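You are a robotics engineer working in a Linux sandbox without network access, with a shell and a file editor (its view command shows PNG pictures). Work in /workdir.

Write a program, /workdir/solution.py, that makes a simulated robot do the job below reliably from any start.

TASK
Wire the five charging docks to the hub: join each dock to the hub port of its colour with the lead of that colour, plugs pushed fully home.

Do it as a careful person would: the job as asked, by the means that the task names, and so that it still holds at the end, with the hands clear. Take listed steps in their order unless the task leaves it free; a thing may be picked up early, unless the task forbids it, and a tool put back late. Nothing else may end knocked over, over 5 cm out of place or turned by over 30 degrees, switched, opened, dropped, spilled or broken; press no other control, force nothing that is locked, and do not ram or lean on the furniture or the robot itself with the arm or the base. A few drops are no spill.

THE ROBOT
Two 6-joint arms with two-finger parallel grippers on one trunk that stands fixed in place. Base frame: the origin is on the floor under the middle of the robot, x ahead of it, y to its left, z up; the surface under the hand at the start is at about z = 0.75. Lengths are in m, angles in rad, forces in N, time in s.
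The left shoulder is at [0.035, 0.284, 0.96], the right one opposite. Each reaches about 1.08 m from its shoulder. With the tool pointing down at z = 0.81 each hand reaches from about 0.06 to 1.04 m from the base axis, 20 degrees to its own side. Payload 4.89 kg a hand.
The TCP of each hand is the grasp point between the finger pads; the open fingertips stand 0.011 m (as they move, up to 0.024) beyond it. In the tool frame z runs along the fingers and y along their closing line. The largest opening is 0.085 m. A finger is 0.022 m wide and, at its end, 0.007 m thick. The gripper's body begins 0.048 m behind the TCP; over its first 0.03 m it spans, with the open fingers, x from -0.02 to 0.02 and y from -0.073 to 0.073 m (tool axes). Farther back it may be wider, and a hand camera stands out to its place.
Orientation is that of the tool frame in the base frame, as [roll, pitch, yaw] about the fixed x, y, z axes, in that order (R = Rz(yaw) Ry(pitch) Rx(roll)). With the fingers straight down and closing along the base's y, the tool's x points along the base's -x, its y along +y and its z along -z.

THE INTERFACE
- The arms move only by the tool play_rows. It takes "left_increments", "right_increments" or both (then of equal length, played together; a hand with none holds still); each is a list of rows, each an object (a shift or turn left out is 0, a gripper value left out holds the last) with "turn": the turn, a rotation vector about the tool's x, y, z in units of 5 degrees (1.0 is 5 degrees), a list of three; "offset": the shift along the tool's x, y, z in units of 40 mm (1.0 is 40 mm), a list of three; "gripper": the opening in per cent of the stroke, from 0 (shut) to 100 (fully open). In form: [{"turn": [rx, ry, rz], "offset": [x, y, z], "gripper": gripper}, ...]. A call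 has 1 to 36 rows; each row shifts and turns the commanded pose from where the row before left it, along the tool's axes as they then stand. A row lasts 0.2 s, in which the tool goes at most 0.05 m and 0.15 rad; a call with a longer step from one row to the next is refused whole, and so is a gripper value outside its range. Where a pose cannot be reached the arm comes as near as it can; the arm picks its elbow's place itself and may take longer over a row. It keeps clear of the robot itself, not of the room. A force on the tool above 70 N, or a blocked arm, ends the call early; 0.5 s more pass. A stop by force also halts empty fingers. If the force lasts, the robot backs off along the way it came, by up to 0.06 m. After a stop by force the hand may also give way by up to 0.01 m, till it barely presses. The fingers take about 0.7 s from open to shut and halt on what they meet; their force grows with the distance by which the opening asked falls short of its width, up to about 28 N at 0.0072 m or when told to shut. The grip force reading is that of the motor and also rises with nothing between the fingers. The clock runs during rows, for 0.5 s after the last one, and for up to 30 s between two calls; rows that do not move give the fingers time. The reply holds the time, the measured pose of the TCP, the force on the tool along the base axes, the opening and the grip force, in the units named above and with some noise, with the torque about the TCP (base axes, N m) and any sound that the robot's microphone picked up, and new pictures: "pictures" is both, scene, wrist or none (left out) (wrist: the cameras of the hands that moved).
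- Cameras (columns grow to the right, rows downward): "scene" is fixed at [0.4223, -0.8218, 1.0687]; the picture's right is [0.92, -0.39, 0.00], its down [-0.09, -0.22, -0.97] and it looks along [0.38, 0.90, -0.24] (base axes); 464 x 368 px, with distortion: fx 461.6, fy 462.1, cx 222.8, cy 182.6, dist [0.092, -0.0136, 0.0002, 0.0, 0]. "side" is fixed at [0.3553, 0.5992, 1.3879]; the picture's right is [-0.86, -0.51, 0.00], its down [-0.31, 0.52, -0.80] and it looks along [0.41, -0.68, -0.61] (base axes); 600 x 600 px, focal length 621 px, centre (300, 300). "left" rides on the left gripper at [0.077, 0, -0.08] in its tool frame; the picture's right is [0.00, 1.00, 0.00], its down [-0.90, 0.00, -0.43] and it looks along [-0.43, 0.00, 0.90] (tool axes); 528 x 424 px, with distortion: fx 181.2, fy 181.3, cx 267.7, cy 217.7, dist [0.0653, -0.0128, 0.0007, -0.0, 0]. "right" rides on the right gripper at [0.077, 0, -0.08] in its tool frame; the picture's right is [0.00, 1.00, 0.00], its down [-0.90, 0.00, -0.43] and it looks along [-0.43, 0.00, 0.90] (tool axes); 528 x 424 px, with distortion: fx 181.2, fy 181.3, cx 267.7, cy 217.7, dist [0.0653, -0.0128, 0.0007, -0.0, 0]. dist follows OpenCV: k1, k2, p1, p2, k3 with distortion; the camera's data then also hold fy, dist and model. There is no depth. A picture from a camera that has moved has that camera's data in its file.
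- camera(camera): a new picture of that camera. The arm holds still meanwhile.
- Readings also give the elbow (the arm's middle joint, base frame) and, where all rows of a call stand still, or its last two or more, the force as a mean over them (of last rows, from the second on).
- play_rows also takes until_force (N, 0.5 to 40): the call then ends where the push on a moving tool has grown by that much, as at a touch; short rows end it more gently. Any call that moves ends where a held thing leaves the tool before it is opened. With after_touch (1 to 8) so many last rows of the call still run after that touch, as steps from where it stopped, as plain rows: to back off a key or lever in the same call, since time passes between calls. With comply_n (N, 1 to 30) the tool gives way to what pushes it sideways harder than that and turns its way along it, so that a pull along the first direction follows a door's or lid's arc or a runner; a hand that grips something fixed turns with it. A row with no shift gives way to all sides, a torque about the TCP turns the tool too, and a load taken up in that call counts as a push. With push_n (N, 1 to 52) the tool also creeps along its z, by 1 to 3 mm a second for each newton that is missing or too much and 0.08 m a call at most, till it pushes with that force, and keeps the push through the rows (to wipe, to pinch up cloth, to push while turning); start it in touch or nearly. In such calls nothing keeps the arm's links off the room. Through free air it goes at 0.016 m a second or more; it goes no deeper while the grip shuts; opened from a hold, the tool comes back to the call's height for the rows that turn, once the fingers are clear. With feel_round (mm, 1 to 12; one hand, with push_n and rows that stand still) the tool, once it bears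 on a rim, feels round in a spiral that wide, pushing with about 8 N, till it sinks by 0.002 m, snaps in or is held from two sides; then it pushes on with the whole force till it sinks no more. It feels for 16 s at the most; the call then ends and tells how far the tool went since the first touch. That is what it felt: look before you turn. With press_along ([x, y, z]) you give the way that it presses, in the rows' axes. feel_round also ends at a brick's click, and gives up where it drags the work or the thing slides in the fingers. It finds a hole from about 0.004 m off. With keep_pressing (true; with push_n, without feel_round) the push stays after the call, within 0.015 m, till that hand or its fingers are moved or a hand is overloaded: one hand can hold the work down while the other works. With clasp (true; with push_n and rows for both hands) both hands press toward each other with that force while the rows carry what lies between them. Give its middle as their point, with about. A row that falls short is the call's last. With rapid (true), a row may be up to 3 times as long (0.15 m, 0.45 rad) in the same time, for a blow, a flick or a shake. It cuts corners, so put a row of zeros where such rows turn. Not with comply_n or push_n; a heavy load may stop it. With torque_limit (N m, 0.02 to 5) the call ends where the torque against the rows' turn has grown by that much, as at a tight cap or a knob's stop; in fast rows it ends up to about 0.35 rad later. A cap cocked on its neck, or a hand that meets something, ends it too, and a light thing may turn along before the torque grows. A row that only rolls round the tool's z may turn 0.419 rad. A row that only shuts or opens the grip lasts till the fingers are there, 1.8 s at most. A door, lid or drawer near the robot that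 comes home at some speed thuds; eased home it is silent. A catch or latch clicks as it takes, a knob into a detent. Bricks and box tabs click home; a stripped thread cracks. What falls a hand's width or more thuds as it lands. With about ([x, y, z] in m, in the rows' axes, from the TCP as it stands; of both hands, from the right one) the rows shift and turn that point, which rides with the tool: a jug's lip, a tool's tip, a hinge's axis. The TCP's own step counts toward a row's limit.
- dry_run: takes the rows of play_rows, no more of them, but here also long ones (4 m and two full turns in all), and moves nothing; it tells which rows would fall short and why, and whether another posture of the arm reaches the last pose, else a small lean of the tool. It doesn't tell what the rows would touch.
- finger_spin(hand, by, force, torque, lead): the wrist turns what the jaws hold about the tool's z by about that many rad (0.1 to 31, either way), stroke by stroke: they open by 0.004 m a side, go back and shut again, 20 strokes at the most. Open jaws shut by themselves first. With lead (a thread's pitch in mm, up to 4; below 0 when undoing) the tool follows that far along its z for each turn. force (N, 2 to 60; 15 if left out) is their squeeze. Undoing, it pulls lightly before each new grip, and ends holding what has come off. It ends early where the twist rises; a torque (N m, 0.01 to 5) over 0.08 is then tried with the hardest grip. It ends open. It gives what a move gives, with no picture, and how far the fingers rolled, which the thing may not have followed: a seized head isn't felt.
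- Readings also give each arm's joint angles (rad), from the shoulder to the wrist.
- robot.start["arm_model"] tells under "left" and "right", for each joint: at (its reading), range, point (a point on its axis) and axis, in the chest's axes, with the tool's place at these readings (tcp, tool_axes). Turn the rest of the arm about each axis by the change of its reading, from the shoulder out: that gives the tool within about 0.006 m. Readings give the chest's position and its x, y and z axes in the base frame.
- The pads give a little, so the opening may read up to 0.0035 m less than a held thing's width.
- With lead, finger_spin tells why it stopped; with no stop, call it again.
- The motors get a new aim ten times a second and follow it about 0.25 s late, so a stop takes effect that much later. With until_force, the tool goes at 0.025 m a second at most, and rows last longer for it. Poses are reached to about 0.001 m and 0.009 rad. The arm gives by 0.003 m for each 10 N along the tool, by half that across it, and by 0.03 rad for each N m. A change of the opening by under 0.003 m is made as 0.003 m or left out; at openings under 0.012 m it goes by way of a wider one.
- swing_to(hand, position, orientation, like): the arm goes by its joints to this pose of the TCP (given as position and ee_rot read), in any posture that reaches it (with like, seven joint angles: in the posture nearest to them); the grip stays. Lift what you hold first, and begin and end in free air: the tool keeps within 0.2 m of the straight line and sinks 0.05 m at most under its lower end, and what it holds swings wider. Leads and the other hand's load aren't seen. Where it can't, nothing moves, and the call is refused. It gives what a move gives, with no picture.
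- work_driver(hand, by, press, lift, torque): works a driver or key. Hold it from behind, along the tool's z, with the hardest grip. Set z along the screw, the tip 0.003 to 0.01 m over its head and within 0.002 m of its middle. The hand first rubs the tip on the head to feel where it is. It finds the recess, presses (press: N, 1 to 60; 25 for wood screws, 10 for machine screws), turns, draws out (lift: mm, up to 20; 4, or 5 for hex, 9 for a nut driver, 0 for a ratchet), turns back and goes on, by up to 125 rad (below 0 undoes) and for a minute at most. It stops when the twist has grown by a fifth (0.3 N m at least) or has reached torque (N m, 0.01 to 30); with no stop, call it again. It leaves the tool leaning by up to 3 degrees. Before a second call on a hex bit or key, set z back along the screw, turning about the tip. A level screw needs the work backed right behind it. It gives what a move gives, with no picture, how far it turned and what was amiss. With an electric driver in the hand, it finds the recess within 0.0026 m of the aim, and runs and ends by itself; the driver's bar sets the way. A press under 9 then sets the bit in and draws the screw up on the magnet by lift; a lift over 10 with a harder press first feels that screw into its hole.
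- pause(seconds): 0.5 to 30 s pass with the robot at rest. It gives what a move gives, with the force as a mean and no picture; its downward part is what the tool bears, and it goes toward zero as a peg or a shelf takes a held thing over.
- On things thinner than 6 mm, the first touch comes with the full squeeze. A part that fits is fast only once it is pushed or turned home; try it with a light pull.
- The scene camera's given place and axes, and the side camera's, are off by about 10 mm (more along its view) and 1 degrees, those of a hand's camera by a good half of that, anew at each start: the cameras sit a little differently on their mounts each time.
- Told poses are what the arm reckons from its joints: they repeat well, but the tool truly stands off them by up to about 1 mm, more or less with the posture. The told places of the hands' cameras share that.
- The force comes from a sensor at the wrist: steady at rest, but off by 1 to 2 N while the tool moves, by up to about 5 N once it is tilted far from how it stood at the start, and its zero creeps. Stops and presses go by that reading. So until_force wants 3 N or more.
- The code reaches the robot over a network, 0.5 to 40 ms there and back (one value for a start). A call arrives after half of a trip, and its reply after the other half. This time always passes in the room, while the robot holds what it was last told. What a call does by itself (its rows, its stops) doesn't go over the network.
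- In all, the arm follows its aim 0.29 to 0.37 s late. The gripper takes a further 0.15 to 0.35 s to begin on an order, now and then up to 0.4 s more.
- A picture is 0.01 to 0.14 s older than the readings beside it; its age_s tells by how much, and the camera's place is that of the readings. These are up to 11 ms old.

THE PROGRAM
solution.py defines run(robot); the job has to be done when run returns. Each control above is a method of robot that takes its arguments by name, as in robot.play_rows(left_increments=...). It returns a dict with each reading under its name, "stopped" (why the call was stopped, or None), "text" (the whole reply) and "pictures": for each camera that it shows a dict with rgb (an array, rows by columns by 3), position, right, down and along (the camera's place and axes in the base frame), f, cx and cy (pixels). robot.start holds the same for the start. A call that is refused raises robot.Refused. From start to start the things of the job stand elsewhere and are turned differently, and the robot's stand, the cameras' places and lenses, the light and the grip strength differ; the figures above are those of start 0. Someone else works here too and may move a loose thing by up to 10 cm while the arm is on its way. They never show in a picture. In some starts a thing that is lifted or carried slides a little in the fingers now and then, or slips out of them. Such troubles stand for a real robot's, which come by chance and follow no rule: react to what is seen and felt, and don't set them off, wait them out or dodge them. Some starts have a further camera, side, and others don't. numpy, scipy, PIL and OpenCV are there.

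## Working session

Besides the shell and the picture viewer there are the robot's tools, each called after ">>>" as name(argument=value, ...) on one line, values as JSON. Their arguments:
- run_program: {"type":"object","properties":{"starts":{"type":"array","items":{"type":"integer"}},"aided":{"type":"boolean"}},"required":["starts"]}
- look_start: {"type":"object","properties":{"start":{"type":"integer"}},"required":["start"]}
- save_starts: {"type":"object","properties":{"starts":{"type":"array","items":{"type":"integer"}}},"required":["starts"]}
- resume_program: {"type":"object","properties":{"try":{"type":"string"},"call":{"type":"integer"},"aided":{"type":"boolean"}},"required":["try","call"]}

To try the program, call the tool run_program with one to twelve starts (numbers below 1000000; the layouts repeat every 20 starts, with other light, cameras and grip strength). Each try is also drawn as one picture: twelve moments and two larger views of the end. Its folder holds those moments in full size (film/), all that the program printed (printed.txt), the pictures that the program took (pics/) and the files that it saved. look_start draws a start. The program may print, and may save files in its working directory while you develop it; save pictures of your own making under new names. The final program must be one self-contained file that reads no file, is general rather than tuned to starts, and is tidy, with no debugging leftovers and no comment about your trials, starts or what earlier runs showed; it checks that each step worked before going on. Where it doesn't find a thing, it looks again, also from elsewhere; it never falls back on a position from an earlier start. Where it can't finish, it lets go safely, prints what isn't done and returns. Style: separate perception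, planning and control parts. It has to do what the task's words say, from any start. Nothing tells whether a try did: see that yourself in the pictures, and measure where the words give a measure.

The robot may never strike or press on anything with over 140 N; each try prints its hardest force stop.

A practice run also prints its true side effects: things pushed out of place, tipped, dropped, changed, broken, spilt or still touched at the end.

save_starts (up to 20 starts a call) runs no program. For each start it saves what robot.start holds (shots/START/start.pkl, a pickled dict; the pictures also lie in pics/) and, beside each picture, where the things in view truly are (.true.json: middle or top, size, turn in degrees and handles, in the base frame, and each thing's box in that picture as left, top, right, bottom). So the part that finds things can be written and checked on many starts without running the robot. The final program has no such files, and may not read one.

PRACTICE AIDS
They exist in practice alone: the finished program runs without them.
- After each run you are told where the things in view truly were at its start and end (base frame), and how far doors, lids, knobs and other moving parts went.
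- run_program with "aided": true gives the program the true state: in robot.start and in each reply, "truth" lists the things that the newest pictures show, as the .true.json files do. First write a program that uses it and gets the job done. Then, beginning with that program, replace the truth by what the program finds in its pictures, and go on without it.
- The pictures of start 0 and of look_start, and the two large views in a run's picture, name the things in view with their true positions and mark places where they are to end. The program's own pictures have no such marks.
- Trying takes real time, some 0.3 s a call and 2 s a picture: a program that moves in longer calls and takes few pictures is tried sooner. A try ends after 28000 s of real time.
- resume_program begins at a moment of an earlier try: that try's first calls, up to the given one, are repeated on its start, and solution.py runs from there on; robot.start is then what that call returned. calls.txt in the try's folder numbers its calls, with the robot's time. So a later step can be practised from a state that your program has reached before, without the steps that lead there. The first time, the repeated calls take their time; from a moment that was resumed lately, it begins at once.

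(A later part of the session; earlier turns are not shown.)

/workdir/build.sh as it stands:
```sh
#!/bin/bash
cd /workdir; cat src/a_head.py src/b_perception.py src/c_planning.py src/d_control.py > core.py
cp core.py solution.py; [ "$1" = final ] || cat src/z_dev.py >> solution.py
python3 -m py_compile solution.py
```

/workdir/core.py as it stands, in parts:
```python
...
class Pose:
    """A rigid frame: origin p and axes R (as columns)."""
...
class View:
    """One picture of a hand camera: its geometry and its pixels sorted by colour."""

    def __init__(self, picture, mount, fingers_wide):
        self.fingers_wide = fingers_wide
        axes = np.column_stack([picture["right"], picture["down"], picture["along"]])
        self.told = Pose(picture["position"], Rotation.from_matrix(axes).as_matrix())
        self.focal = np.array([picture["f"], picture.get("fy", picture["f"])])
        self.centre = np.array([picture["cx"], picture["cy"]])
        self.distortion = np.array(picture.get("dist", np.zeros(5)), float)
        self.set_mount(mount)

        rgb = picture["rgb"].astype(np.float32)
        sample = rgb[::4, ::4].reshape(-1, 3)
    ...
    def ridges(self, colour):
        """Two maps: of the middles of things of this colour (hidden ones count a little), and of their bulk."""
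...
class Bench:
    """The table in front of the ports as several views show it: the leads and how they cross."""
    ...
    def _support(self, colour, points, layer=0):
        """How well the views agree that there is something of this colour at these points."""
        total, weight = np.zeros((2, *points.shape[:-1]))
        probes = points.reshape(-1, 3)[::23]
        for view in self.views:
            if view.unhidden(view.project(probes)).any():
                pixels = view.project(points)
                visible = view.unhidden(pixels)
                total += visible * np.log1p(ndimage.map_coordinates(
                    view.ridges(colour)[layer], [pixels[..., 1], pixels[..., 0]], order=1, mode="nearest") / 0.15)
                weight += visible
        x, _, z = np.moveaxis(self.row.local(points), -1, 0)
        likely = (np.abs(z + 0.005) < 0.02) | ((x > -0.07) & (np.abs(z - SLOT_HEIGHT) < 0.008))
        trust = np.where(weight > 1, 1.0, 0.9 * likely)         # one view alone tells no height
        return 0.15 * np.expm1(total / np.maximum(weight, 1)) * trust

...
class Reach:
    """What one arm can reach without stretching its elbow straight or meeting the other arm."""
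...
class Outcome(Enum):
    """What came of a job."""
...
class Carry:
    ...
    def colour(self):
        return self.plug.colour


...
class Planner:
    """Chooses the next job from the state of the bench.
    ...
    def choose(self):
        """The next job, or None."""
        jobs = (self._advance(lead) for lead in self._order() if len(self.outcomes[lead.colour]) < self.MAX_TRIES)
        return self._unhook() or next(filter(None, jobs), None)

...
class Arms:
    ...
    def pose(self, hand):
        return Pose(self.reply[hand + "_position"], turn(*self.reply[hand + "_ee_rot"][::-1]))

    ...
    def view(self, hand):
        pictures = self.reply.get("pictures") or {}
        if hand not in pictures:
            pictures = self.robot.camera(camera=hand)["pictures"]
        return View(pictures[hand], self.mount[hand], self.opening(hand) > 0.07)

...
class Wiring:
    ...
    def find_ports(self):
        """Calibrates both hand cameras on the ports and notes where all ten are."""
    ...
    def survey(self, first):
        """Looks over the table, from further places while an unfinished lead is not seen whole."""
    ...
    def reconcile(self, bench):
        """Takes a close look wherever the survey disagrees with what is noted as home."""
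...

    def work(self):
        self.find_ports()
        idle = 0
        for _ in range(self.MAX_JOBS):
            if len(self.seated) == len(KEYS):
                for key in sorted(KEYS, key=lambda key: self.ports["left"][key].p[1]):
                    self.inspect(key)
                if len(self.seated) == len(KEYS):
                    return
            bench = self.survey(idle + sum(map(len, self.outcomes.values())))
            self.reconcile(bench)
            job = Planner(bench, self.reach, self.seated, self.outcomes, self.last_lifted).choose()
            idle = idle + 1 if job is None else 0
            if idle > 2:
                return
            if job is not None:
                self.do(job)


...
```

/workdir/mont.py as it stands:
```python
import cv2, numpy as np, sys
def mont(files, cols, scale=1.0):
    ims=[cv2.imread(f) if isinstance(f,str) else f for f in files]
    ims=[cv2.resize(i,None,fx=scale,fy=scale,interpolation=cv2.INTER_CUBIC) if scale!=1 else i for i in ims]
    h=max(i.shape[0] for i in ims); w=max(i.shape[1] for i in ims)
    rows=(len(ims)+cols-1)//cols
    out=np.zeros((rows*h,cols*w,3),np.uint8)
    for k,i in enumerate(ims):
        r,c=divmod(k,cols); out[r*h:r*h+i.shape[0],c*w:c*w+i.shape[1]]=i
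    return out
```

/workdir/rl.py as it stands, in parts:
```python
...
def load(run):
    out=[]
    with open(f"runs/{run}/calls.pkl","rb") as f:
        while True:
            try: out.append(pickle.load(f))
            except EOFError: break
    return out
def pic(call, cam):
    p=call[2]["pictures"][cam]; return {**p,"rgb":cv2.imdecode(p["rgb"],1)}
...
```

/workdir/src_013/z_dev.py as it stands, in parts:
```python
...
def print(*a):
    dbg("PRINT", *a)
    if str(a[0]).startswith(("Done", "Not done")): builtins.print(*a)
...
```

View /workdir/runs/017_start21/film.png

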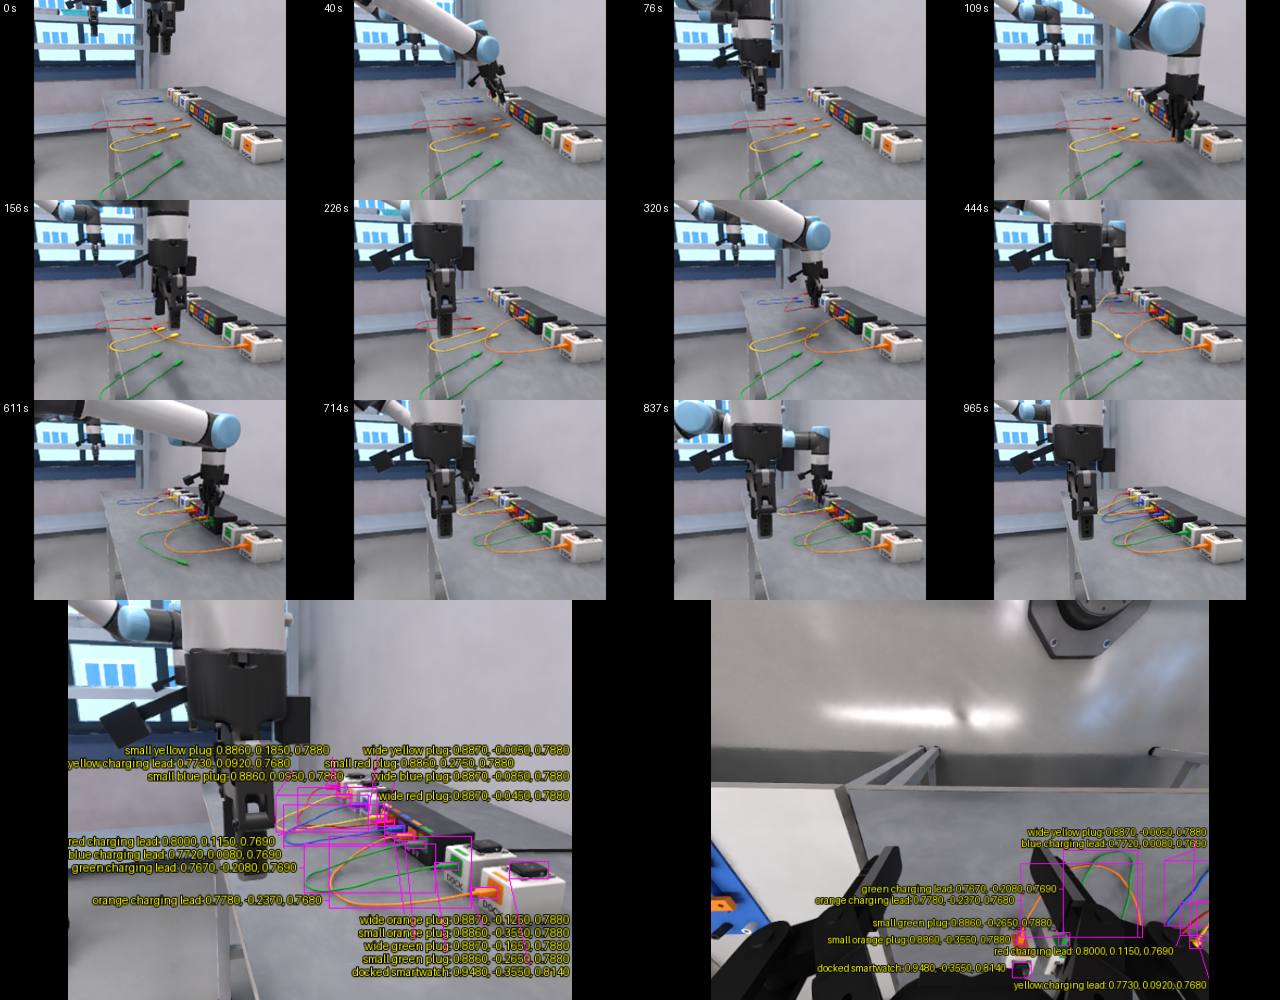

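```bash
cd /workdir && for d in runs/017_*; do n=$(ls $d/pics | wc -l); f=$(ls -t $d/pics | tail -1); l=$(ls -t $d/pics | head -1); echo "$d pics=$n first=$f $( [ -n "$f" ] && date -r $d/pics/$f +%T) last=$l $( [ -n "$l" ] && date -r $d/pics/$l +%T) printed=$(wc -c < $d/printed.txt)B $(date -r $d/printed.txt +%T)"; done; free -m; nproc; df -h /workdir /tmp | cat; cat /sys/fs/cgroup/memory.max /sys/fs/cgroup/memory.peak /sys/fs/cgroup/memory.events 2>/dev/null; du -sh runs
```

```text
runs/017_start20 pics=130 first=087_left.png 00:00:00 last=000_left.json 00:00:00 printed=0B 08:49:08
runs/017_start21 pics=554 first=517_left.png 00:00:00 last=000_left.json 00:00:00 printed=30B 09:17:08
runs/017_start22 pics=120 first=078_right.png 00:00:00 last=000_left.json 00:00:00 printed=0B 08:49:18
runs/017_start23 pics=132 first=098_left.png 00:00:00 last=000_left.json 00:00:00 printed=0B 08:48:54
runs/017_start24 pics=548 first=523_left.png 00:00:00 last=000_left.json 00:00:00 printed=30B 09:16:37
runs/017_start25 pics=554 first=517_left.png 00:00:00 last=000_left.json 00:00:00 printed=30B 09:17:26
runs/017_start26 pics=128 first=088_right.png 00:00:00 last=000_left.json 00:00:00 printed=0B 08:49:20
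runs/017_start27 pics=528 first=503_left.png 00:00:00 last=000_left.json 00:00:00 printed=30B 09:16:51
runs/017_start28 pics=584 first=544_left.png 00:00:00 last=000_left.json 00:00:00 printed=30B 09:18:11
runs/017_start29 pics=560 first=531_left.png 00:00:00 last=000_left.json 00:00:00 printed=30B 09:17:42
               total        used        free      shared  buff/cache   available
Mem:            3984         318        3723          13         133        3666
Swap:              0           0           0
2
Filesystem      Size  Used Avail Use% Mounted on
/dev/vda        252G  9.4G   72G  12% /
/dev/vda        252G  9.4G   72G  12% /
7.8G	runs
```

```bash
cd /workdir && cat src/z_dev.py | head -80; echo ------; cat rl.py | head -50; echo ------; cat reb.py | head -40
```

```text
# ---- development wrapper (not part of the final program) ----
import pickle, time, functools, traceback, builtins
np.set_printoptions(precision=1, suppress=True, linewidth=200)
_LOG = open("log.txt", "w"); _T = {}; _N = [0]; _clock = [0.0]
def dbg(*a):
    builtins.print("[%d %.0f]" % (_N[0], _clock[0]), *a, file=_LOG, flush=True)
def print(*a):
    dbg("PRINT", *a)
    if str(a[0]).startswith(("Done", "Not done")): builtins.print(*a)
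def _pp(p): return "(%.1f %.1f %.1f | y%.1f p%.1f r%.1f)" % (*(p.p * 1e3), *np.degrees([p.yaw, p.pitch, p.roll]))
def _tr(key):
    t = _T.get("%s %s plug" % (key[1], key[0]))
    if not t: return "T?"
    y = np.radians(t["yaw"] + 90); c = np.array(t["centre"]) + np.array([np.cos(y), np.sin(y), 0]) * (0.013 if key[1] == "wide" else 0.014)
    return "T(%.0f %.0f %.0f | y%.0f t%.0f h%.0f)" % (*(c * 1e3), t["yaw"] + 90, t["tilt"], 1e3 * np.diff(t["foot_top_z"])[0])
class _Spy:
    def __init__(s, robot):
        s.r = robot; s.start = robot.start; s.Refused = robot.Refused; s.f = open("calls.pkl", "wb"); s._save("start", {}, robot.start)
    def _save(s, name, kw, rep):
        for t in rep.get("truth", []) or []: _T[t["name"]] = t
        d = dict(rep); d["pictures"] = {k: {**v, "rgb": cv2.imencode(".png", v["rgb"], [16, 1])[1]} for k, v in (rep.get("pictures") or {}).items()}
        pickle.dump((name, kw, d), s.f); s.f.flush()
    def __getattr__(s, name):
        def call(**kw):
            rep = getattr(s.r, name)(**kw); _N[0] += 1; _clock[0] = rep.get("clock", _clock[0]); s._save(name, kw, rep)
            if rep.get("stopped"): dbg("STOP", rep["stopped"][:75], [rep.get(h + "_ft_force") for h in HANDS])
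            if rep.get("heard"): dbg("HEARD", rep["heard"])
            return rep
        return call
def _wrap(cls, name, after=None, before=None):
    f = getattr(cls, name) if cls else globals()[name]
    @functools.wraps(f)
    def g(*a, **k):
        if before: before(*a, **k)
        r = f(*a, **k)
        if after: after(r, *a, **k)
        return r
    setattr(cls, name, g) if cls else globals().__setitem__(name, g)
_fit = [0]
_wrap(None, "fit_plug", lambda r, *a, **k: _fit.__setitem__(0, r[2]))
_wrap(None, "calibrate", lambda r, S, row: dbg("calib", len(S), None if r is None else (r[0] * 1e3, len(r[1]), np.mean(list(r[1].values()), 0)[[0, 2]] * 1e3)))
_B = open("bench.pkl", "wb"); _W = []
def _lead(L): return L.colour[0] + str(len(L.points) * 5) + "".join(" -" if p is None else " P" if p.in_port else " (%.0f %.0f %.0f y%.0f p%.0f r%.0f f%.2f)" % (*(p.pose.p * 1e3 - [0, 0, 750]), *np.degrees([p.pose.yaw, p.pose.pitch, p.pose.roll]), p.misfit) for p in L.plugs.values())
def _pl(p): return None if p is None else dict(colour=p.colour, kind=p.kind, pose=(p.pose.p, p.pose.R), width=p.width, misfit=p.misfit, in_port=p.in_port)
def _survey(b, s, *a):
    dbg("SURVEY", len(b.views), " | ".join(_lead(L) for L in b.leads.values() if len(L.anchored) < 2 or not L.whole), "X", " ".join(x.upper[0] + ">" + x.lower[0] for x in b.crossings))
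    pickle.dump(dict(n=_N[0], nviews=len(b.views), mount=s.arms.mount, row=(s.row.p, s.row.R), table=s.table, ports={h: {k: p.p for k, p in v.items()} for h, v in s.ports.items()}, seated=set(s.seated), last=s.last_lifted, snapped=set(s.snapped), outcomes={c: [o.name for o in v] for c, v in s.outcomes.items()},
        leads={c: (L.points, {k: _pl(p) for k, p in L.plugs.items()}) for c, L in b.leads.items()}, crossings=[(x.lower, x.upper, x.point) for x in b.crossings], truth=dict(_T)), _B); _B.flush()
_wrap(Wiring, "survey", _survey)
def _job(s, j):
    if isinstance(j, Draw): dbg("DRAW", j.colour, j.hand, _pp(j.pinch), "by", j.shift[:2] * 1e3, "lift", j.lift)
    else: dbg("CARRY", j.plug.kind, j.plug.colour, _pp(j.plug.pose), j.hand, "tilt%.0f open%.0f" % (np.degrees(j.tilt), j.opening * 1e3), "-> port" if j.to_port else "-> spot", _pp(j.spot))
    pickle.dump(dict(n=_N[0], job=dict(colour=j.colour, pinch=(j.pinch.p, j.pinch.R), shift=j.shift) if isinstance(j, Draw) else dict(key=j.plug.key, at=j.plug.pose.p, spot=j.spot.p, to_port=j.to_port)), _B); _B.flush()
_wrap(Wiring, "do", before=_job)
_wrap(Wiring, "locate", lambda r, s, h, p, *a: dbg("  locate", _pp(r), "f%.2f" % _fit[0], _tr(p.key), "w%.1f" % (1e3 * s.arms.opening(h))))
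_E = [None]
_wrap(None, "body_ends", lambda r, *a: _E.__setitem__(0, r))
_wrap(None, "find_cord", lambda r, *a: dbg("  cord", r))
_wrap(Wiring, "come_down", lambda r, *a, **k: r and dbg("  short %.1f" % (r * 1e3)))
_wrap(Arms, "grip", lambda r, s, h, o, **k: o == 0 and dbg("  grip %.1f" % (1e3 * s.opening(h))))
_wrap(Wiring, "has_slid", lambda r, s, j, hold: dbg("  slid", r, _E[0] - hold.edges, _pp(s.arms.pose(j.hand) @ hold.pose), _tr(j.plug.key)))
_F = []
_wrap(Arms, "move", lambda r, s, t, **k: _F.append((s.pose(list(t)[0]).p[0] * 1e3, s.force(list(t)[0]), s.heard("snap"))))
_wrap(Wiring, "push", lambda r, s, *a: dbg("  push", r, " ".join("%.1f:%.0f%s" % (x, -f[0], "*" * n) for x, f, n in _F), "lat", _F[-1][1][1:]), lambda *a: _F.clear())
_wrap(None, "fit_seated_plug", lambda r, v, key, port: dbg("  seat", key, None if r is None else round(-port.local(r.p)[0] * 1e3, 1), r and round(np.degrees(r.yaw), 1), "f%.2f" % _fit[0], _tr(key)))
_run = run
def run(robot):
    t = time.time()
    try: _run(_Spy(robot))
    except Exception: dbg(traceback.format_exc()); raise
    dbg("real", round(time.time() - t), "cpu", round(time.process_time()))
------
import pickle, cv2, numpy as np, sys
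from mont import mont
def load(run):
    out=[]
    with open(f"runs/{run}/calls.pkl","rb") as f:
        while True:
            try: out.append(pickle.load(f))
            except EOFError: break
    return out
def pic(call, cam):
    p=call[2]["pictures"][cam]; return {**p,"rgb":cv2.imdecode(p["rgb"],1)}
def show(calls, nums, name, cols=3, scale=1.0, cams=("left","right","scene","side"), crop=None):
    ims=[]
    for n in nums:
        for cam in calls[n][2]["pictures"]:
            if cam in cams:
                im=pic(calls[n],cam)["rgb"][...,::-1].copy()
                if crop: im=im[crop[0]:crop[1],crop[2]:crop[3]].copy()
                cv2.putText(im,f"{n} {cam}",(4,14),0,0.45,(255,255,255),1); ims.append(im)
    cv2.imwrite(f"v/{name}.png",mont(ims,cols,scale))
if __name__=="__main__":
    c=load(sys.argv[1]); show(c,[int(x) for x in sys.argv[3].split(",")],sys.argv[2],int(sys.argv[4]) if len(sys.argv)>4 else 3, float(sys.argv[5]) if len(sys.argv)>5 else 1.0)
------
"""rebuilds recorded surveys with the present code"""
from vb import *
import functools
@functools.lru_cache(1)
def calls(run): return load(run)
def rebench(run,r,variants=1):
    c=calls(run); k=r["nviews"]//2; first=r["n"]-k+1
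    V=[View(pic(c[i],h),r["mount"][h],True) for i in range(first,first+min(k,6*variants)) for h in c[i][2]["pictures"]]
    row=Pose(*r["row"]); return Bench(V,row,{k:Pose(p,row.R) for k,p in r["ports"]["right"].items()},r["seated"])
def record(b,r):
    pl=lambda p: None if p is None else dict(colour=p.colour, kind=p.kind, pose=(p.pose.p, p.pose.R), width=p.width, misfit=p.misfit, in_port=p.in_port)
    return {**r,"leads":{c:(L.points,{k:pl(p) for k,p in L.plugs.items()}) for c,L in b.leads.items()},"crossings":[(x.lower,x.upper,x.point) for x in b.crossings]}
if __name__=="__main__":
    for run in sys.argv[1:]:
        for r in records(run):
            b=rebuild(r); bad=[f"{c}{len(L.points)*5}" for c,L in b.leads.items() if not L.whole]+[c+" none" for c in COLOURS if c not in b.leads]
            bad+=[f"{k} {c} unfit" for c,L in b.leads.items() for k,p in L.plugs.items() if p is not None and p.misfit>1]
            if bad or r["nviews"]>12: print(run,r["n"],r["nviews"],bad)
```

```bash
cd /workdir && cp -r src src_017 && cp solution.py solution_017.py && python3 - <<'EOF'
import re
def sub(path, old, new):
    s = open(path).read(); assert s.count(old) == 1, (path, old, s.count(old)); open(path, "w").write(s.replace(old, new))
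sub("src/d_control.py", '''    def work(self):
        self.find_ports()
''', '''    def next_job(self, idle):
        """Looks over the table and plans; the places looked from change with every job and every idle round."""
        bench = self.survey(idle + sum(map(len, self.outcomes.values())))
        self.reconcile(bench)
        return Planner(bench, self.reach, self.seated, self.outcomes, self.last_lifted).choose()

    def work(self):
        self.find_ports()
''')
sub("src/d_control.py", '''            bench = self.survey(idle + sum(map(len, self.outcomes.values())))
            self.reconcile(bench)
            job = Planner(bench, self.reach, self.seated, self.outcomes, self.last_lifted).choose()
            idle = idle''', '''            job = self.next_job(idle)
            idle = idle''')
EOF
./build.sh final && timeout 250 python3 mem.py 016_start5 core.py 84 && timeout 300 python3 mem.py 016_start9 core.py 48 | tail -1; grep -n "ridges" src/*.py *.py | grep -v -E "^(core|solution)" | cut -c1-170
```

```text
call 0 rss 92 peak 92 MB
call 10 rss 130 peak 135 MB
call 21 rss 177 peak 177 MB
call 37 rss 213 peak 317 MB
calls 85 differing 0 peak 344 MB cpu 20
calls 49 differing 5 peak 311 MB cpu 9
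src/b_perception.py:33:        self._covers, self._ridges = {}, {}
src/b_perception.py:56:    def ridges(self, colour):
src/b_perception.py:58:        if colour not in self._ridges:
src/b_perception.py:63:            self._ridges[colour] = cv2.GaussianBlur(0.75 * own + 0.35 * others, (0, 0), 1.1) + 0.4 * bulk, bulk
src/b_perception.py:64:        return self._ridges[colour]
src/b_perception.py:375:    ridge = ndimage.map_coordinates(view.ridges(colour)[0], pixels.T[::-1], order=1).reshape(9, -1).mean(axis=0)
src/b_perception.py:446:                    view.ridges(colour)[layer], [pixels[..., 1], pixels[..., 0]], order=1, mode="nearest") / 0.15)
dbgtr.py:7:        r=v.ridges(col)[0]; im=np.dstack([np.clip(r*200,0,255).astype(np.uint8)]*3)
```

```bash
cd /workdir && cp core.py core_float.py && python3 - <<'EOF'
def sub(path, old, new):
    s = open(path).read(); assert s.count(old) == 1, (path, old, s.count(old)); open(path, "w").write(s.replace(old, new))
p = "src/b_perception.py"
sub(p, '''    def ridges(self, colour):
        """Two maps: of the middles of things of this colour (hidden ones count a little), and of their bulk."""
''', '''    def ridge(self, colour, pixels, layer=0):
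        """Samples the map of the middles of things of this colour (hidden ones count a little), or of their bulk."""
''')
sub(p, '''            self._ridges[colour] = cv2.GaussianBlur(0.75 * own + 0.35 * others, (0, 0), 1.1) + 0.4 * bulk, bulk
        return self._ridges[colour]
''', '''            middles = cv2.GaussianBlur(0.75 * own + 0.35 * others, (0, 0), 1.1) + 0.4 * bulk
            self._ridges[colour] = np.rint(self.LEVELS * np.stack([middles, bulk])).astype(np.uint8)
        return ndimage.map_coordinates(self._ridges[colour][layer], [pixels[..., 1], pixels[..., 0]],
                                       output=float, order=1, mode="nearest") / self.LEVELS
''')
sub(p, '''    """One picture of a hand camera: its geometry and its pixels sorted by colour."""

''', '''    """One picture of a hand camera: its geometry and its pixels sorted by colour."""

    LEVELS = 220        # to a unit, in the maps that are kept as bytes

''')
sub(p, '''    ridge = ndimage.map_coordinates(view.ridges(colour)[0], pixels.T[::-1], order=1).reshape(9, -1).mean(axis=0)
''', '''    ridge = view.ridge(colour, pixels).reshape(9, -1).mean(axis=0)
''')
sub(p, '''                total += visible * np.log1p(ndimage.map_coordinates(
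                    view.ridges(colour)[layer], [pixels[..., 1], pixels[..., 0]], order=1, mode="nearest") / 0.15)
''', '''                total += visible * np.log1p(view.ridge(colour, pixels, layer) / 0.15)
''')
EOF
./build.sh final && awk 'length>120' solution.py | wc -l && timeout 250 python3 mem.py 016_start5 core.py 40 | tail -2
cat > cmpb.py <<'EOF'
"""rebuilds recorded surveys with two builds and compares what they find"""
import sys, pickle, time, numpy as np, core as new, core_float as old
from rl import load, pic
def records(run):
    out = []
    with open(f"runs/{run}/bench.pkl", "rb") as f:
        while True:
            try: r = pickle.load(f)
            except EOFError: return out
            if "leads" in r: out.append(r)
def build(m, c, r):
    k = r["nviews"] // 2; first = r["n"] - k + 1
    V = [m.View(pic(c[i], h), r["mount"][h], True) for i in range(first, first + 6) for h in c[i][2]["pictures"]]
    row = m.Pose(*r["row"]); b = m.Bench(V, row, {k: m.Pose(p, row.R) for k, p in r["ports"]["right"].items()}, r["seated"])
    return ({col: (L.whole, {k: None if p is None or p.misfit > 1 else p.pose.p for k, p in L.plugs.items()}) for col, L in b.leads.items()},
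            sorted((x.lower, x.upper) for x in b.crossings))
n = whole = 0; W = [0, 0]; F = [0, 0]; X = 0; D = []
for run in sys.argv[1:]:
    c = load(run)
    for r in records(run)[:8]:
        a, b = build(old, c, r), build(new, c, r); n += 1; X += a[1] != b[1]
        for i, s in enumerate((a, b)):
            W[i] += sum(w for w, _ in s[0].values()); F[i] += sum(p is not None for _, ps in s[0].values() for p in ps.values())
        for col in set(a[0]) & set(b[0]):
            for k in old.KINDS:
                p, q = a[0][col][1][k], b[0][col][1][k]
                if p is not None and q is not None: D.append(np.linalg.norm(p - q) * 1e3)
    print(run, "surveys", n, "whole old/new", W, "plugs fitted", F, "crossing lists differ", X, "plug shift mm p95 %.2f max %.2f" % (np.percentile(D, 95), max(D)), flush=True)
EOF
export OMP_NUM_THREADS=1 OPENBLAS_NUM_THREADS=1
(timeout 500 python3 cmpb.py 016_start5 015_start6 015_start10 > /tmp/c1.txt 2>&1 &) ; timeout 500 python3 cmpb.py 016_start9 015_start7 015_start14 > /tmp/c2.txt 2>&1; sleep 20; cat /tmp/c1.txt /tmp/c2.txt
```

```text
0
first differing call 37
call 37 rss 153 peak 238 MB
016_start5 surveys 8 whole old/new [40, 40] plugs fitted [80, 80] crossing lists differ 0 plug shift mm p95 0.03 max 0.26
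015_start6 surveys 16 whole old/new [80, 80] plugs fitted [160, 160] crossing lists differ 0 plug shift mm p95 0.05 max 0.26
015_start10 surveys 24 whole old/new [120, 120] plugs fitted [240, 240] crossing lists differ 0 plug shift mm p95 0.05 max 0.26
016_start9 surveys 8 whole old/new [40, 40] plugs fitted [80, 80] crossing lists differ 0 plug shift mm p95 0.09 max 0.37
015_start7 surveys 16 whole old/new [80, 80] plugs fitted [160, 160] crossing lists differ 1 plug shift mm p95 0.08 max 0.37
015_start14 surveys 24 whole old/new [120, 120] plugs fitted [240, 240] crossing lists differ 1 plug shift mm p95 0.08 max 0.52Traceback (most recent call last):
  File "/workdir/mem.py", line 25, in <module>
    try: m.run(r)
         ~~~~~^^^
  File "/workdir/core.py", line 1636, in run
    wiring.work()
    ~~~~~~~~~~~^^
  File "/workdir/core.py", line 1630, in work
    self.do(job)
    ~~~~~~~^^^^^
  File "/workdir/core.py", line 1604, in do
    outcome = self.attempt(job)
  File "/workdir/core.py", line 1588, in attempt
    self.draw(job)
    ~~~~~~~~~^^^^^
  File "/workdir/core.py", line 1435, in draw
    beside = find_cord(arms.view(hand), job.colour, job.pinch)
                       ~~~~~~~~~^^^^^^
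  File "/workdir/core.py", line 1218, in view
    return View(pictures[hand], self.mount[hand], self.opening(hand) > 0.07)
                ~~~~~~~~^^^^^^
KeyError: 'right'
```

```bash
cd /workdir && cat > cmpj.py <<'EOF'
import sys, pickle, numpy as np, core as new, core_float as old
from rl import load, pic
np.set_printoptions(precision=0, suppress=True)
def records(run):
    out = []
    with open(f"runs/{run}/bench.pkl", "rb") as f:
        while True:
            try: r = pickle.load(f)
            except EOFError: return out
            if "leads" in r: out.append(r)
def job(m, c, r):
    k = r["nviews"] // 2; first = r["n"] - k + 1
    V = [m.View(pic(c[i], h), r["mount"][h], True) for i in range(first, first + k) for h in c[i][2]["pictures"]]
    row = m.Pose(*r["row"]); b = m.Bench(V, row, {k: m.Pose(p, row.R) for k, p in r["ports"]["right"].items()}, r["seated"])
    j = m.Planner(b, {h: m.Reach(c[0][2], h) for h in m.HANDS}, r["seated"], {k: [m.Outcome[o] for o in v] for k, v in r["outcomes"].items()}, r["last"]).choose()
    x = " ".join(sorted(x.upper[0] + ">" + x.lower[0] for x in b.crossings))
    return (f"draw {j.colour} {j.hand} {j.pinch.p[:2]*1e3} by {j.shift[:2]*1e3}" if isinstance(j, m.Draw) else f"carry {j.plug.key} {j.hand} port={j.to_port}"), x
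for run, n in (("016_start5", 4), ("015_start7", 8)):
    c = load(run)
    for r in records(run)[:n]:
        a, b = job(old, c, r), job(new, c, r)
        print(run, r["n"], "same" if a == b else f"\n   old {a}\n   new {b}", a[0] if a == b else "", flush=True)
EOF
timeout 560 python3 cmpj.py
```

```text
016_start5 36 
   old ('draw yellow left [665. -33.] by [-117.   67.]', 'y>o')
   new ('draw yellow right [648. -31.] by [-42.  42.]', 'y>o') 
016_start5 56 
   old ('draw yellow left [610.  30.] by [-0. 90.]', 'y>o y>r')
   new ('draw yellow left [611.  30.] by [-0. 90.]', 'y>o y>r') 
016_start5 76 same carry ('yellow', 'small') left port=True
016_start5 99 
   old ("carry ('yellow', 'wide') right port=True", 'y>o')
   new ("carry ('yellow', 'small') left port=True", 'y>o') 
015_start7 36 
   old ("carry ('red', 'wide') right port=True", 'o>y')
   new ("carry ('green', 'wide') right port=True", 'o>y') 
015_start7 73 same carry ('red', 'small') left port=True
015_start7 95 same carry ('red', 'small') left port=True
015_start7 130 same carry ('green', 'wide') right port=True
015_start7 167 same carry ('green', 'small') right port=True
015_start7 188 same carry ('green', 'small') right port=True
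015_start7 224 same carry ('orange', 'small') right port=True
015_start7 259 
   old ("carry ('orange', 'wide') right port=True", 'g>y g>y o>y o>y y>o')
   new ("carry ('orange', 'wide') right port=True", 'g>y g>y o>y o>y') 
```

>>> run_program(starts=[20,22,23,26,30,31])

```text
start 20: the program ran to its end; ended at 887 s after 461 calls; force stops 0; side effects: none; picture: runs/018_start20/film.png
truly, at the start (base frame, m): blue charging lead middle [0.61, 0.292, 0.752]; wide blue plug middle [0.721, 0.231, 0.754], turned -103.0 degrees; small blue plug middle [0.736, 0.299, 0.754], turned -103.0 degrees; red charging lead middle [0.663, 0.085, 0.752]; wide red plug middle [0.786, 0.053, 0.754], turned -89.0 degrees; small red plug middle [0.783, 0.122, 0.754], turned -89.0 degrees; orange charging lead middle [0.71, -0.045, 0.753]; wide orange plug middle [0.833, -0.006, 0.754], turned -86.0 degrees; small orange plug middle [0.829, -0.074, 0.754], turned -90.0 degrees; yellow charging lead middle [0.729, -0.128, 0.753]; wide yellow plug middle [0.84, -0.194, 0.754], turned -105.0 degrees; small yellow plug middle [0.852, -0.126, 0.754], turned -100.0 degrees; green charging lead middle [0.667, -0.372, 0.752]; wide green plug middle [0.741, -0.268, 0.754], turned -51.0 degrees; small green plug middle [0.784, -0.324, 0.754], turned -51.0 degrees; docked smartwatch middle [0.948, -0.265, 0.814], turned -90.0 degrees
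truly, at the end (base frame, m): blue charging lead middle [0.772, 0.004, 0.769]; wide blue plug middle [0.887, -0.085, 0.788], turned -90.0 degrees; small blue plug middle [0.886, 0.095, 0.788], turned -90.0 degrees; red charging lead middle [0.8, 0.115, 0.769]; wide red plug middle [0.887, -0.045, 0.788], turned -90.0 degrees; small red plug middle [0.886, 0.275, 0.788], turned -89.0 degrees; orange charging lead middle [0.778, -0.241, 0.771]; wide orange plug middle [0.887, -0.125, 0.788], turned -90.0 degrees; small orange plug middle [0.886, -0.355, 0.788], turned -90.0 degrees; yellow charging lead middle [0.774, 0.083, 0.767]; wide yellow plug middle [0.887, -0.005, 0.788], turned -90.0 degrees; small yellow plug middle [0.886, 0.185, 0.788], turned -90.0 degrees; green charging lead middle [0.768, -0.215, 0.767]; wide green plug middle [0.887, -0.165, 0.788], turned -90.0 degrees; small green plug middle [0.886, -0.265, 0.788], turned -90.0 degrees; docked smartwatch middle [0.948, -0.355, 0.814], turned -90.0 degrees
Done: all ten plugs are home.

start 22: the program ran to its end; ended at 916 s after 478 calls; force stops 0; side effects: none; picture: runs/018_start22/film.png
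truly, at the start (base frame, m): blue charging lead middle [0.589, 0.188, 0.75]; wide blue plug middle [0.691, 0.115, 0.755], turned -110.0 degrees; small blue plug middle [0.715, 0.18, 0.754], turned -109.0 degrees; red charging lead middle [0.712, 0.127, 0.752]; wide red plug middle [0.832, 0.084, 0.754], turned -94.0 degrees; small red plug middle [0.836, 0.154, 0.754], turned -94.0 degrees; orange charging lead middle [0.674, -0.016, 0.752]; wide orange plug middle [0.799, -0.04, 0.754], turned -117.0 degrees; small orange plug middle [0.766, -0.102, 0.754], turned -117.0 degrees; yellow charging lead middle [0.719, -0.186, 0.752]; wide yellow plug middle [0.819, -0.264, 0.754], turned -112.0 degrees; small yellow plug middle [0.844, -0.198, 0.754], turned -112.0 degrees; green charging lead middle [0.726, -0.43, 0.752]; wide green plug middle [0.807, -0.332, 0.754], turned -56.0 degrees; small green plug middle [0.845, -0.391, 0.754], turned -56.0 degrees
truly, at the end (base frame, m): blue charging lead middle [0.772, 0.006, 0.768]; wide blue plug middle [0.887, -0.085, 0.788], turned -90.0 degrees; small blue plug middle [0.886, 0.095, 0.788], turned -90.0 degrees; red charging lead middle [0.8, 0.115, 0.769]; wide red plug middle [0.887, -0.045, 0.788], turned -90.0 degrees; small red plug middle [0.886, 0.275, 0.788], turned -89.0 degrees; orange charging lead middle [0.778, -0.24, 0.771]; wide orange plug middle [0.887, -0.125, 0.788], turned -90.0 degrees; small orange plug middle [0.886, -0.355, 0.788], turned -91.0 degrees; yellow charging lead middle [0.774, 0.088, 0.769]; wide yellow plug middle [0.887, -0.005, 0.788], turned -90.0 degrees; small yellow plug middle [0.886, 0.185, 0.788], turned -90.0 degrees; green charging lead middle [0.768, -0.208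, 0.767]; wide green plug middle [0.887, -0.165, 0.788], turned -90.0 degrees; small green plug middle [0.886, -0.265, 0.788], turned -90.0 degrees; docked smartwatch middle [0.948, -0.355, 0.814], turned -90.0 degrees
Done: all ten plugs are home.

start 23: the program ran to its end; ended at 865 s after 447 calls; force stops 0; side effects: none; picture: runs/018_start23/film.png
truly, at the start (base frame, m): blue charging lead middle [0.702, 0.208, 0.752]; wide blue plug middle [0.795, 0.122, 0.754], turned -117.0 degrees; small blue plug middle [0.826, 0.185, 0.754], turned -117.0 degrees; red charging lead middle [0.597, -0.036, 0.751]; wide red plug middle [0.722, -0.058, 0.754], turned -84.0 degrees; small red plug middle [0.714, 0.012, 0.754], turned -84.0 degrees; orange charging lead middle [0.719, -0.142, 0.752]; wide orange plug middle [0.829, -0.077, 0.754], turned -75.0 degrees; small orange plug middle [0.845, -0.145, 0.754], turned -75.0 degrees; yellow charging lead middle [0.643, -0.276, 0.752]; wide yellow plug middle [0.77, -0.278, 0.754], turned -75.0 degrees; small yellow plug middle [0.75, -0.211, 0.754], turned -75.0 degrees; green charging lead middle [0.672, -0.469, 0.752]; wide green plug middle [0.786, -0.413, 0.754], turned -80.0 degrees; small green plug middle [0.797, -0.483, 0.754], turned -80.0 degrees; docked smartwatch middle [0.948, -0.455, 0.814], turned -90.0 degrees
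truly, at the end (base frame, m): blue charging lead middle [0.772, -0.093, 0.769]; wide blue plug middle [0.887, -0.185, 0.788], turned -90.0 degrees; small blue plug middle [0.886, -0.005, 0.788], turned -90.0 degrees; red charging lead middle [0.8, 0.014, 0.768]; wide red plug middle [0.887, -0.145, 0.788], turned -91.0 degrees; small red plug middle [0.886, 0.175, 0.788], turned -90.0 degrees; orange charging lead middle [0.778, -0.34, 0.771]; wide orange plug middle [0.887, -0.225, 0.788], turned -90.0 degrees; small orange plug middle [0.886, -0.455, 0.788], turned -90.0 degrees; yellow charging lead middle [0.774, -0.014, 0.768]; wide yellow plug middle [0.887, -0.105, 0.788], turned -90.0 degrees; small yellow plug middle [0.886, 0.085, 0.788], turned -90.0 degrees; green charging lead middle [0.768, -0.319, 0.767]; wide green plug middle [0.887, -0.265, 0.788], turned -90.0 degrees; small green plug middle [0.886, -0.365, 0.788], turned -90.0 degrees; docked smartwatch middle [0.948, -0.455, 0.814], turned -90.0 degrees
Done: all ten plugs are home.

start 26: the program ran to its end; ended at 827 s after 426 calls; force stops 0; side effects: none; picture: runs/018_start26/film.png
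truly, at the start (base frame, m): blue charging lead middle [0.564, 0.236, 0.746]; wide blue plug middle [0.687, 0.209, 0.754], turned -86.0 degrees; small blue plug middle [0.681, 0.279, 0.754], turned -86.0 degrees; red charging lead middle [0.734, 0.143, 0.752]; wide red plug middle [0.857, 0.114, 0.754], turned -87.0 degrees; small red plug middle [0.853, 0.184, 0.754], turned -87.0 degrees; orange charging lead middle [0.714, 0.009, 0.752]; wide orange plug middle [0.838, 0.037, 0.754], turned -93.0 degrees; small orange plug middle [0.833, -0.033, 0.754], turned -93.0 degrees; yellow charging lead middle [0.69, -0.233, 0.752]; wide yellow plug middle [0.817, -0.229, 0.754], turned -72.0 degrees; small yellow plug middle [0.794, -0.163, 0.754], turned -72.0 degrees; green charging lead middle [0.649, -0.418, 0.752]; wide green plug middle [0.721, -0.314, 0.754], turned -51.0 degrees; small green plug middle [0.765, -0.369, 0.754], turned -51.0 degrees
truly, at the end (base frame, m): blue charging lead middle [0.772, 0.003, 0.769]; wide blue plug middle [0.887, -0.085, 0.788], turned -90.0 degrees; small blue plug middle [0.886, 0.095, 0.788], turned -90.0 degrees; red charging lead middle [0.8, 0.115, 0.769]; wide red plug middle [0.887, -0.045, 0.788], turned -90.0 degrees; small red plug middle [0.886, 0.275, 0.788], turned -89.0 degrees; orange charging lead middle [0.778, -0.24, 0.771]; wide orange plug middle [0.887, -0.125, 0.788], turned -90.0 degrees; small orange plug middle [0.886, -0.355, 0.788], turned -90.0 degrees; yellow charging lead middle [0.774, 0.089, 0.768]; wide yellow plug middle [0.887, -0.005, 0.788], turned -90.0 degrees; small yellow plug middle [0.886, 0.185, 0.788], turned -90.0 degrees; green charging lead middle [0.768, -0.213, 0.767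]; wide green plug middle [0.887, -0.165, 0.788], turned -90.0 degrees; small green plug middle [0.886, -0.265, 0.788], turned -90.0 degrees; docked smartwatch middle [0.948, -0.355, 0.814], turned -90.0 degrees
Done: all ten plugs are home.

start 30: the program ran to its end; ended at 912 s after 447 calls; force stops 0; side effects: none; picture: runs/018_start30/film.png
truly, at the start (base frame, m): blue charging lead middle [0.733, 0.117, 0.752]; wide blue plug middle [0.86, 0.127, 0.754], turned -69.0 degrees; small blue plug middle [0.834, 0.192, 0.754], turned -69.0 degrees; red charging lead middle [0.672, 0.006, 0.752]; wide red plug middle [0.782, -0.059, 0.754], turned -104.0 degrees; small red plug middle [0.798, 0.009, 0.754], turned -104.0 degrees; orange charging lead middle [0.681, -0.147, 0.752]; wide orange plug middle [0.807, -0.155, 0.754], turned -110.0 degrees; small orange plug middle [0.783, -0.22, 0.754], turned -110.0 degrees; yellow charging lead middle [0.724, -0.248, 0.752]; wide yellow plug middle [0.827, -0.322, 0.754], turned -110.0 degrees; small yellow plug middle [0.85, -0.256, 0.754], turned -110.0 degrees; green charging lead middle [0.637, -0.41, 0.752]; wide green plug middle [0.764, -0.404, 0.754], turned -103.0 degrees; small green plug middle [0.746, -0.472, 0.754], turned -103.0 degrees; docked smartwatch middle [0.948, -0.365, 0.814], turned -90.0 degrees
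truly, at the end (base frame, m): blue charging lead middle [0.773, -0.093, 0.768]; wide blue plug middle [0.887, -0.185, 0.788], turned -90.0 degrees; small blue plug middle [0.886, -0.005, 0.788], turned -90.0 degrees; red charging lead middle [0.798, 0.014, 0.775]; wide red plug middle [0.887, -0.145, 0.788], turned -90.0 degrees; small red plug middle [0.886, 0.175, 0.788], turned -90.0 degrees; orange charging lead middle [0.778, -0.341, 0.771]; wide orange plug middle [0.887, -0.225, 0.788], turned -90.0 degrees; small orange plug middle [0.886, -0.455, 0.788], turned -90.0 degrees; yellow charging lead middle [0.774, -0.014, 0.767]; wide yellow plug middle [0.887, -0.105, 0.788], turned -90.0 degrees; small yellow plug middle [0.886, 0.085, 0.788], turned -89.0 degrees; green charging lead middle [0.768, -0.32, 0.767]; wide green plug middle [0.887, -0.265, 0.788], turned -90.0 degrees; small green plug middle [0.886, -0.365, 0.788], turned -90.0 degrees; docked smartwatch middle [0.948, -0.455, 0.814], turned -90.0 degrees
Done: all ten plugs are home.

start 31: the program ran to its end; ended at 874 s after 445 calls; force stops 0; side effects: none; picture: runs/018_start31/film.png
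truly, at the start (base frame, m): blue charging lead middle [0.669, 0.129, 0.752]; wide blue plug middle [0.795, 0.115, 0.754], turned -80.0 degrees; small blue plug middle [0.782, 0.184, 0.754], turned -80.0 degrees; red charging lead middle [0.685, -0.019, 0.752]; wide red plug middle [0.806, -0.059, 0.754], turned -92.0 degrees; small red plug middle [0.808, 0.011, 0.754], turned -92.0 degrees; orange charging lead middle [0.732, -0.173, 0.752]; wide orange plug middle [0.84, -0.106, 0.754], turned -74.0 degrees; small orange plug middle [0.858, -0.174, 0.754], turned -74.0 degrees; yellow charging lead middle [0.687, -0.22, 0.753]; wide yellow plug middle [0.815, -0.226, 0.754], turned -77.0 degrees; small yellow plug middle [0.796, -0.158, 0.754], turned -77.0 degrees; green charging lead middle [0.69, -0.4, 0.752]; wide green plug middle [0.809, -0.445, 0.754], turned -126.0 degrees; small green plug middle [0.766, -0.5, 0.754], turned -126.0 degrees
truly, at the end (base frame, m): blue charging lead middle [0.772, -0.096, 0.769]; wide blue plug middle [0.887, -0.185, 0.788], turned -91.0 degrees; small blue plug middle [0.886, -0.005, 0.788], turned -90.0 degrees; red charging lead middle [0.8, 0.014, 0.769]; wide red plug middle [0.887, -0.145, 0.788], turned -90.0 degrees; small red plug middle [0.886, 0.175, 0.788], turned -90.0 degrees; orange charging lead middle [0.778, -0.34, 0.771]; wide orange plug middle [0.887, -0.225, 0.788], turned -90.0 degrees; small orange plug middle [0.886, -0.455, 0.788], turned -91.0 degrees; yellow charging lead middle [0.774, -0.015, 0.768]; wide yellow plug middle [0.887, -0.105, 0.788], turned -90.0 degrees; small yellow plug middle [0.886, 0.085, 0.788], turned -90.0 degrees; green charging lead middle [0.768, -0.323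, 0.767]; wide green plug middle [0.887, -0.265, 0.788], turned -90.0 degrees; small green plug middle [0.886, -0.365, 0.788], turned -90.0 degrees; docked smartwatch middle [0.948, -0.455, 0.814], turned -90.0 degrees
Done: all ten plugs are home.
```

```bash
cd /workdir && cmp solution.py runs/018_start31/solution.py && echo "solution.py is the version just tried"
```

```text
solution.py is the version just tried
```

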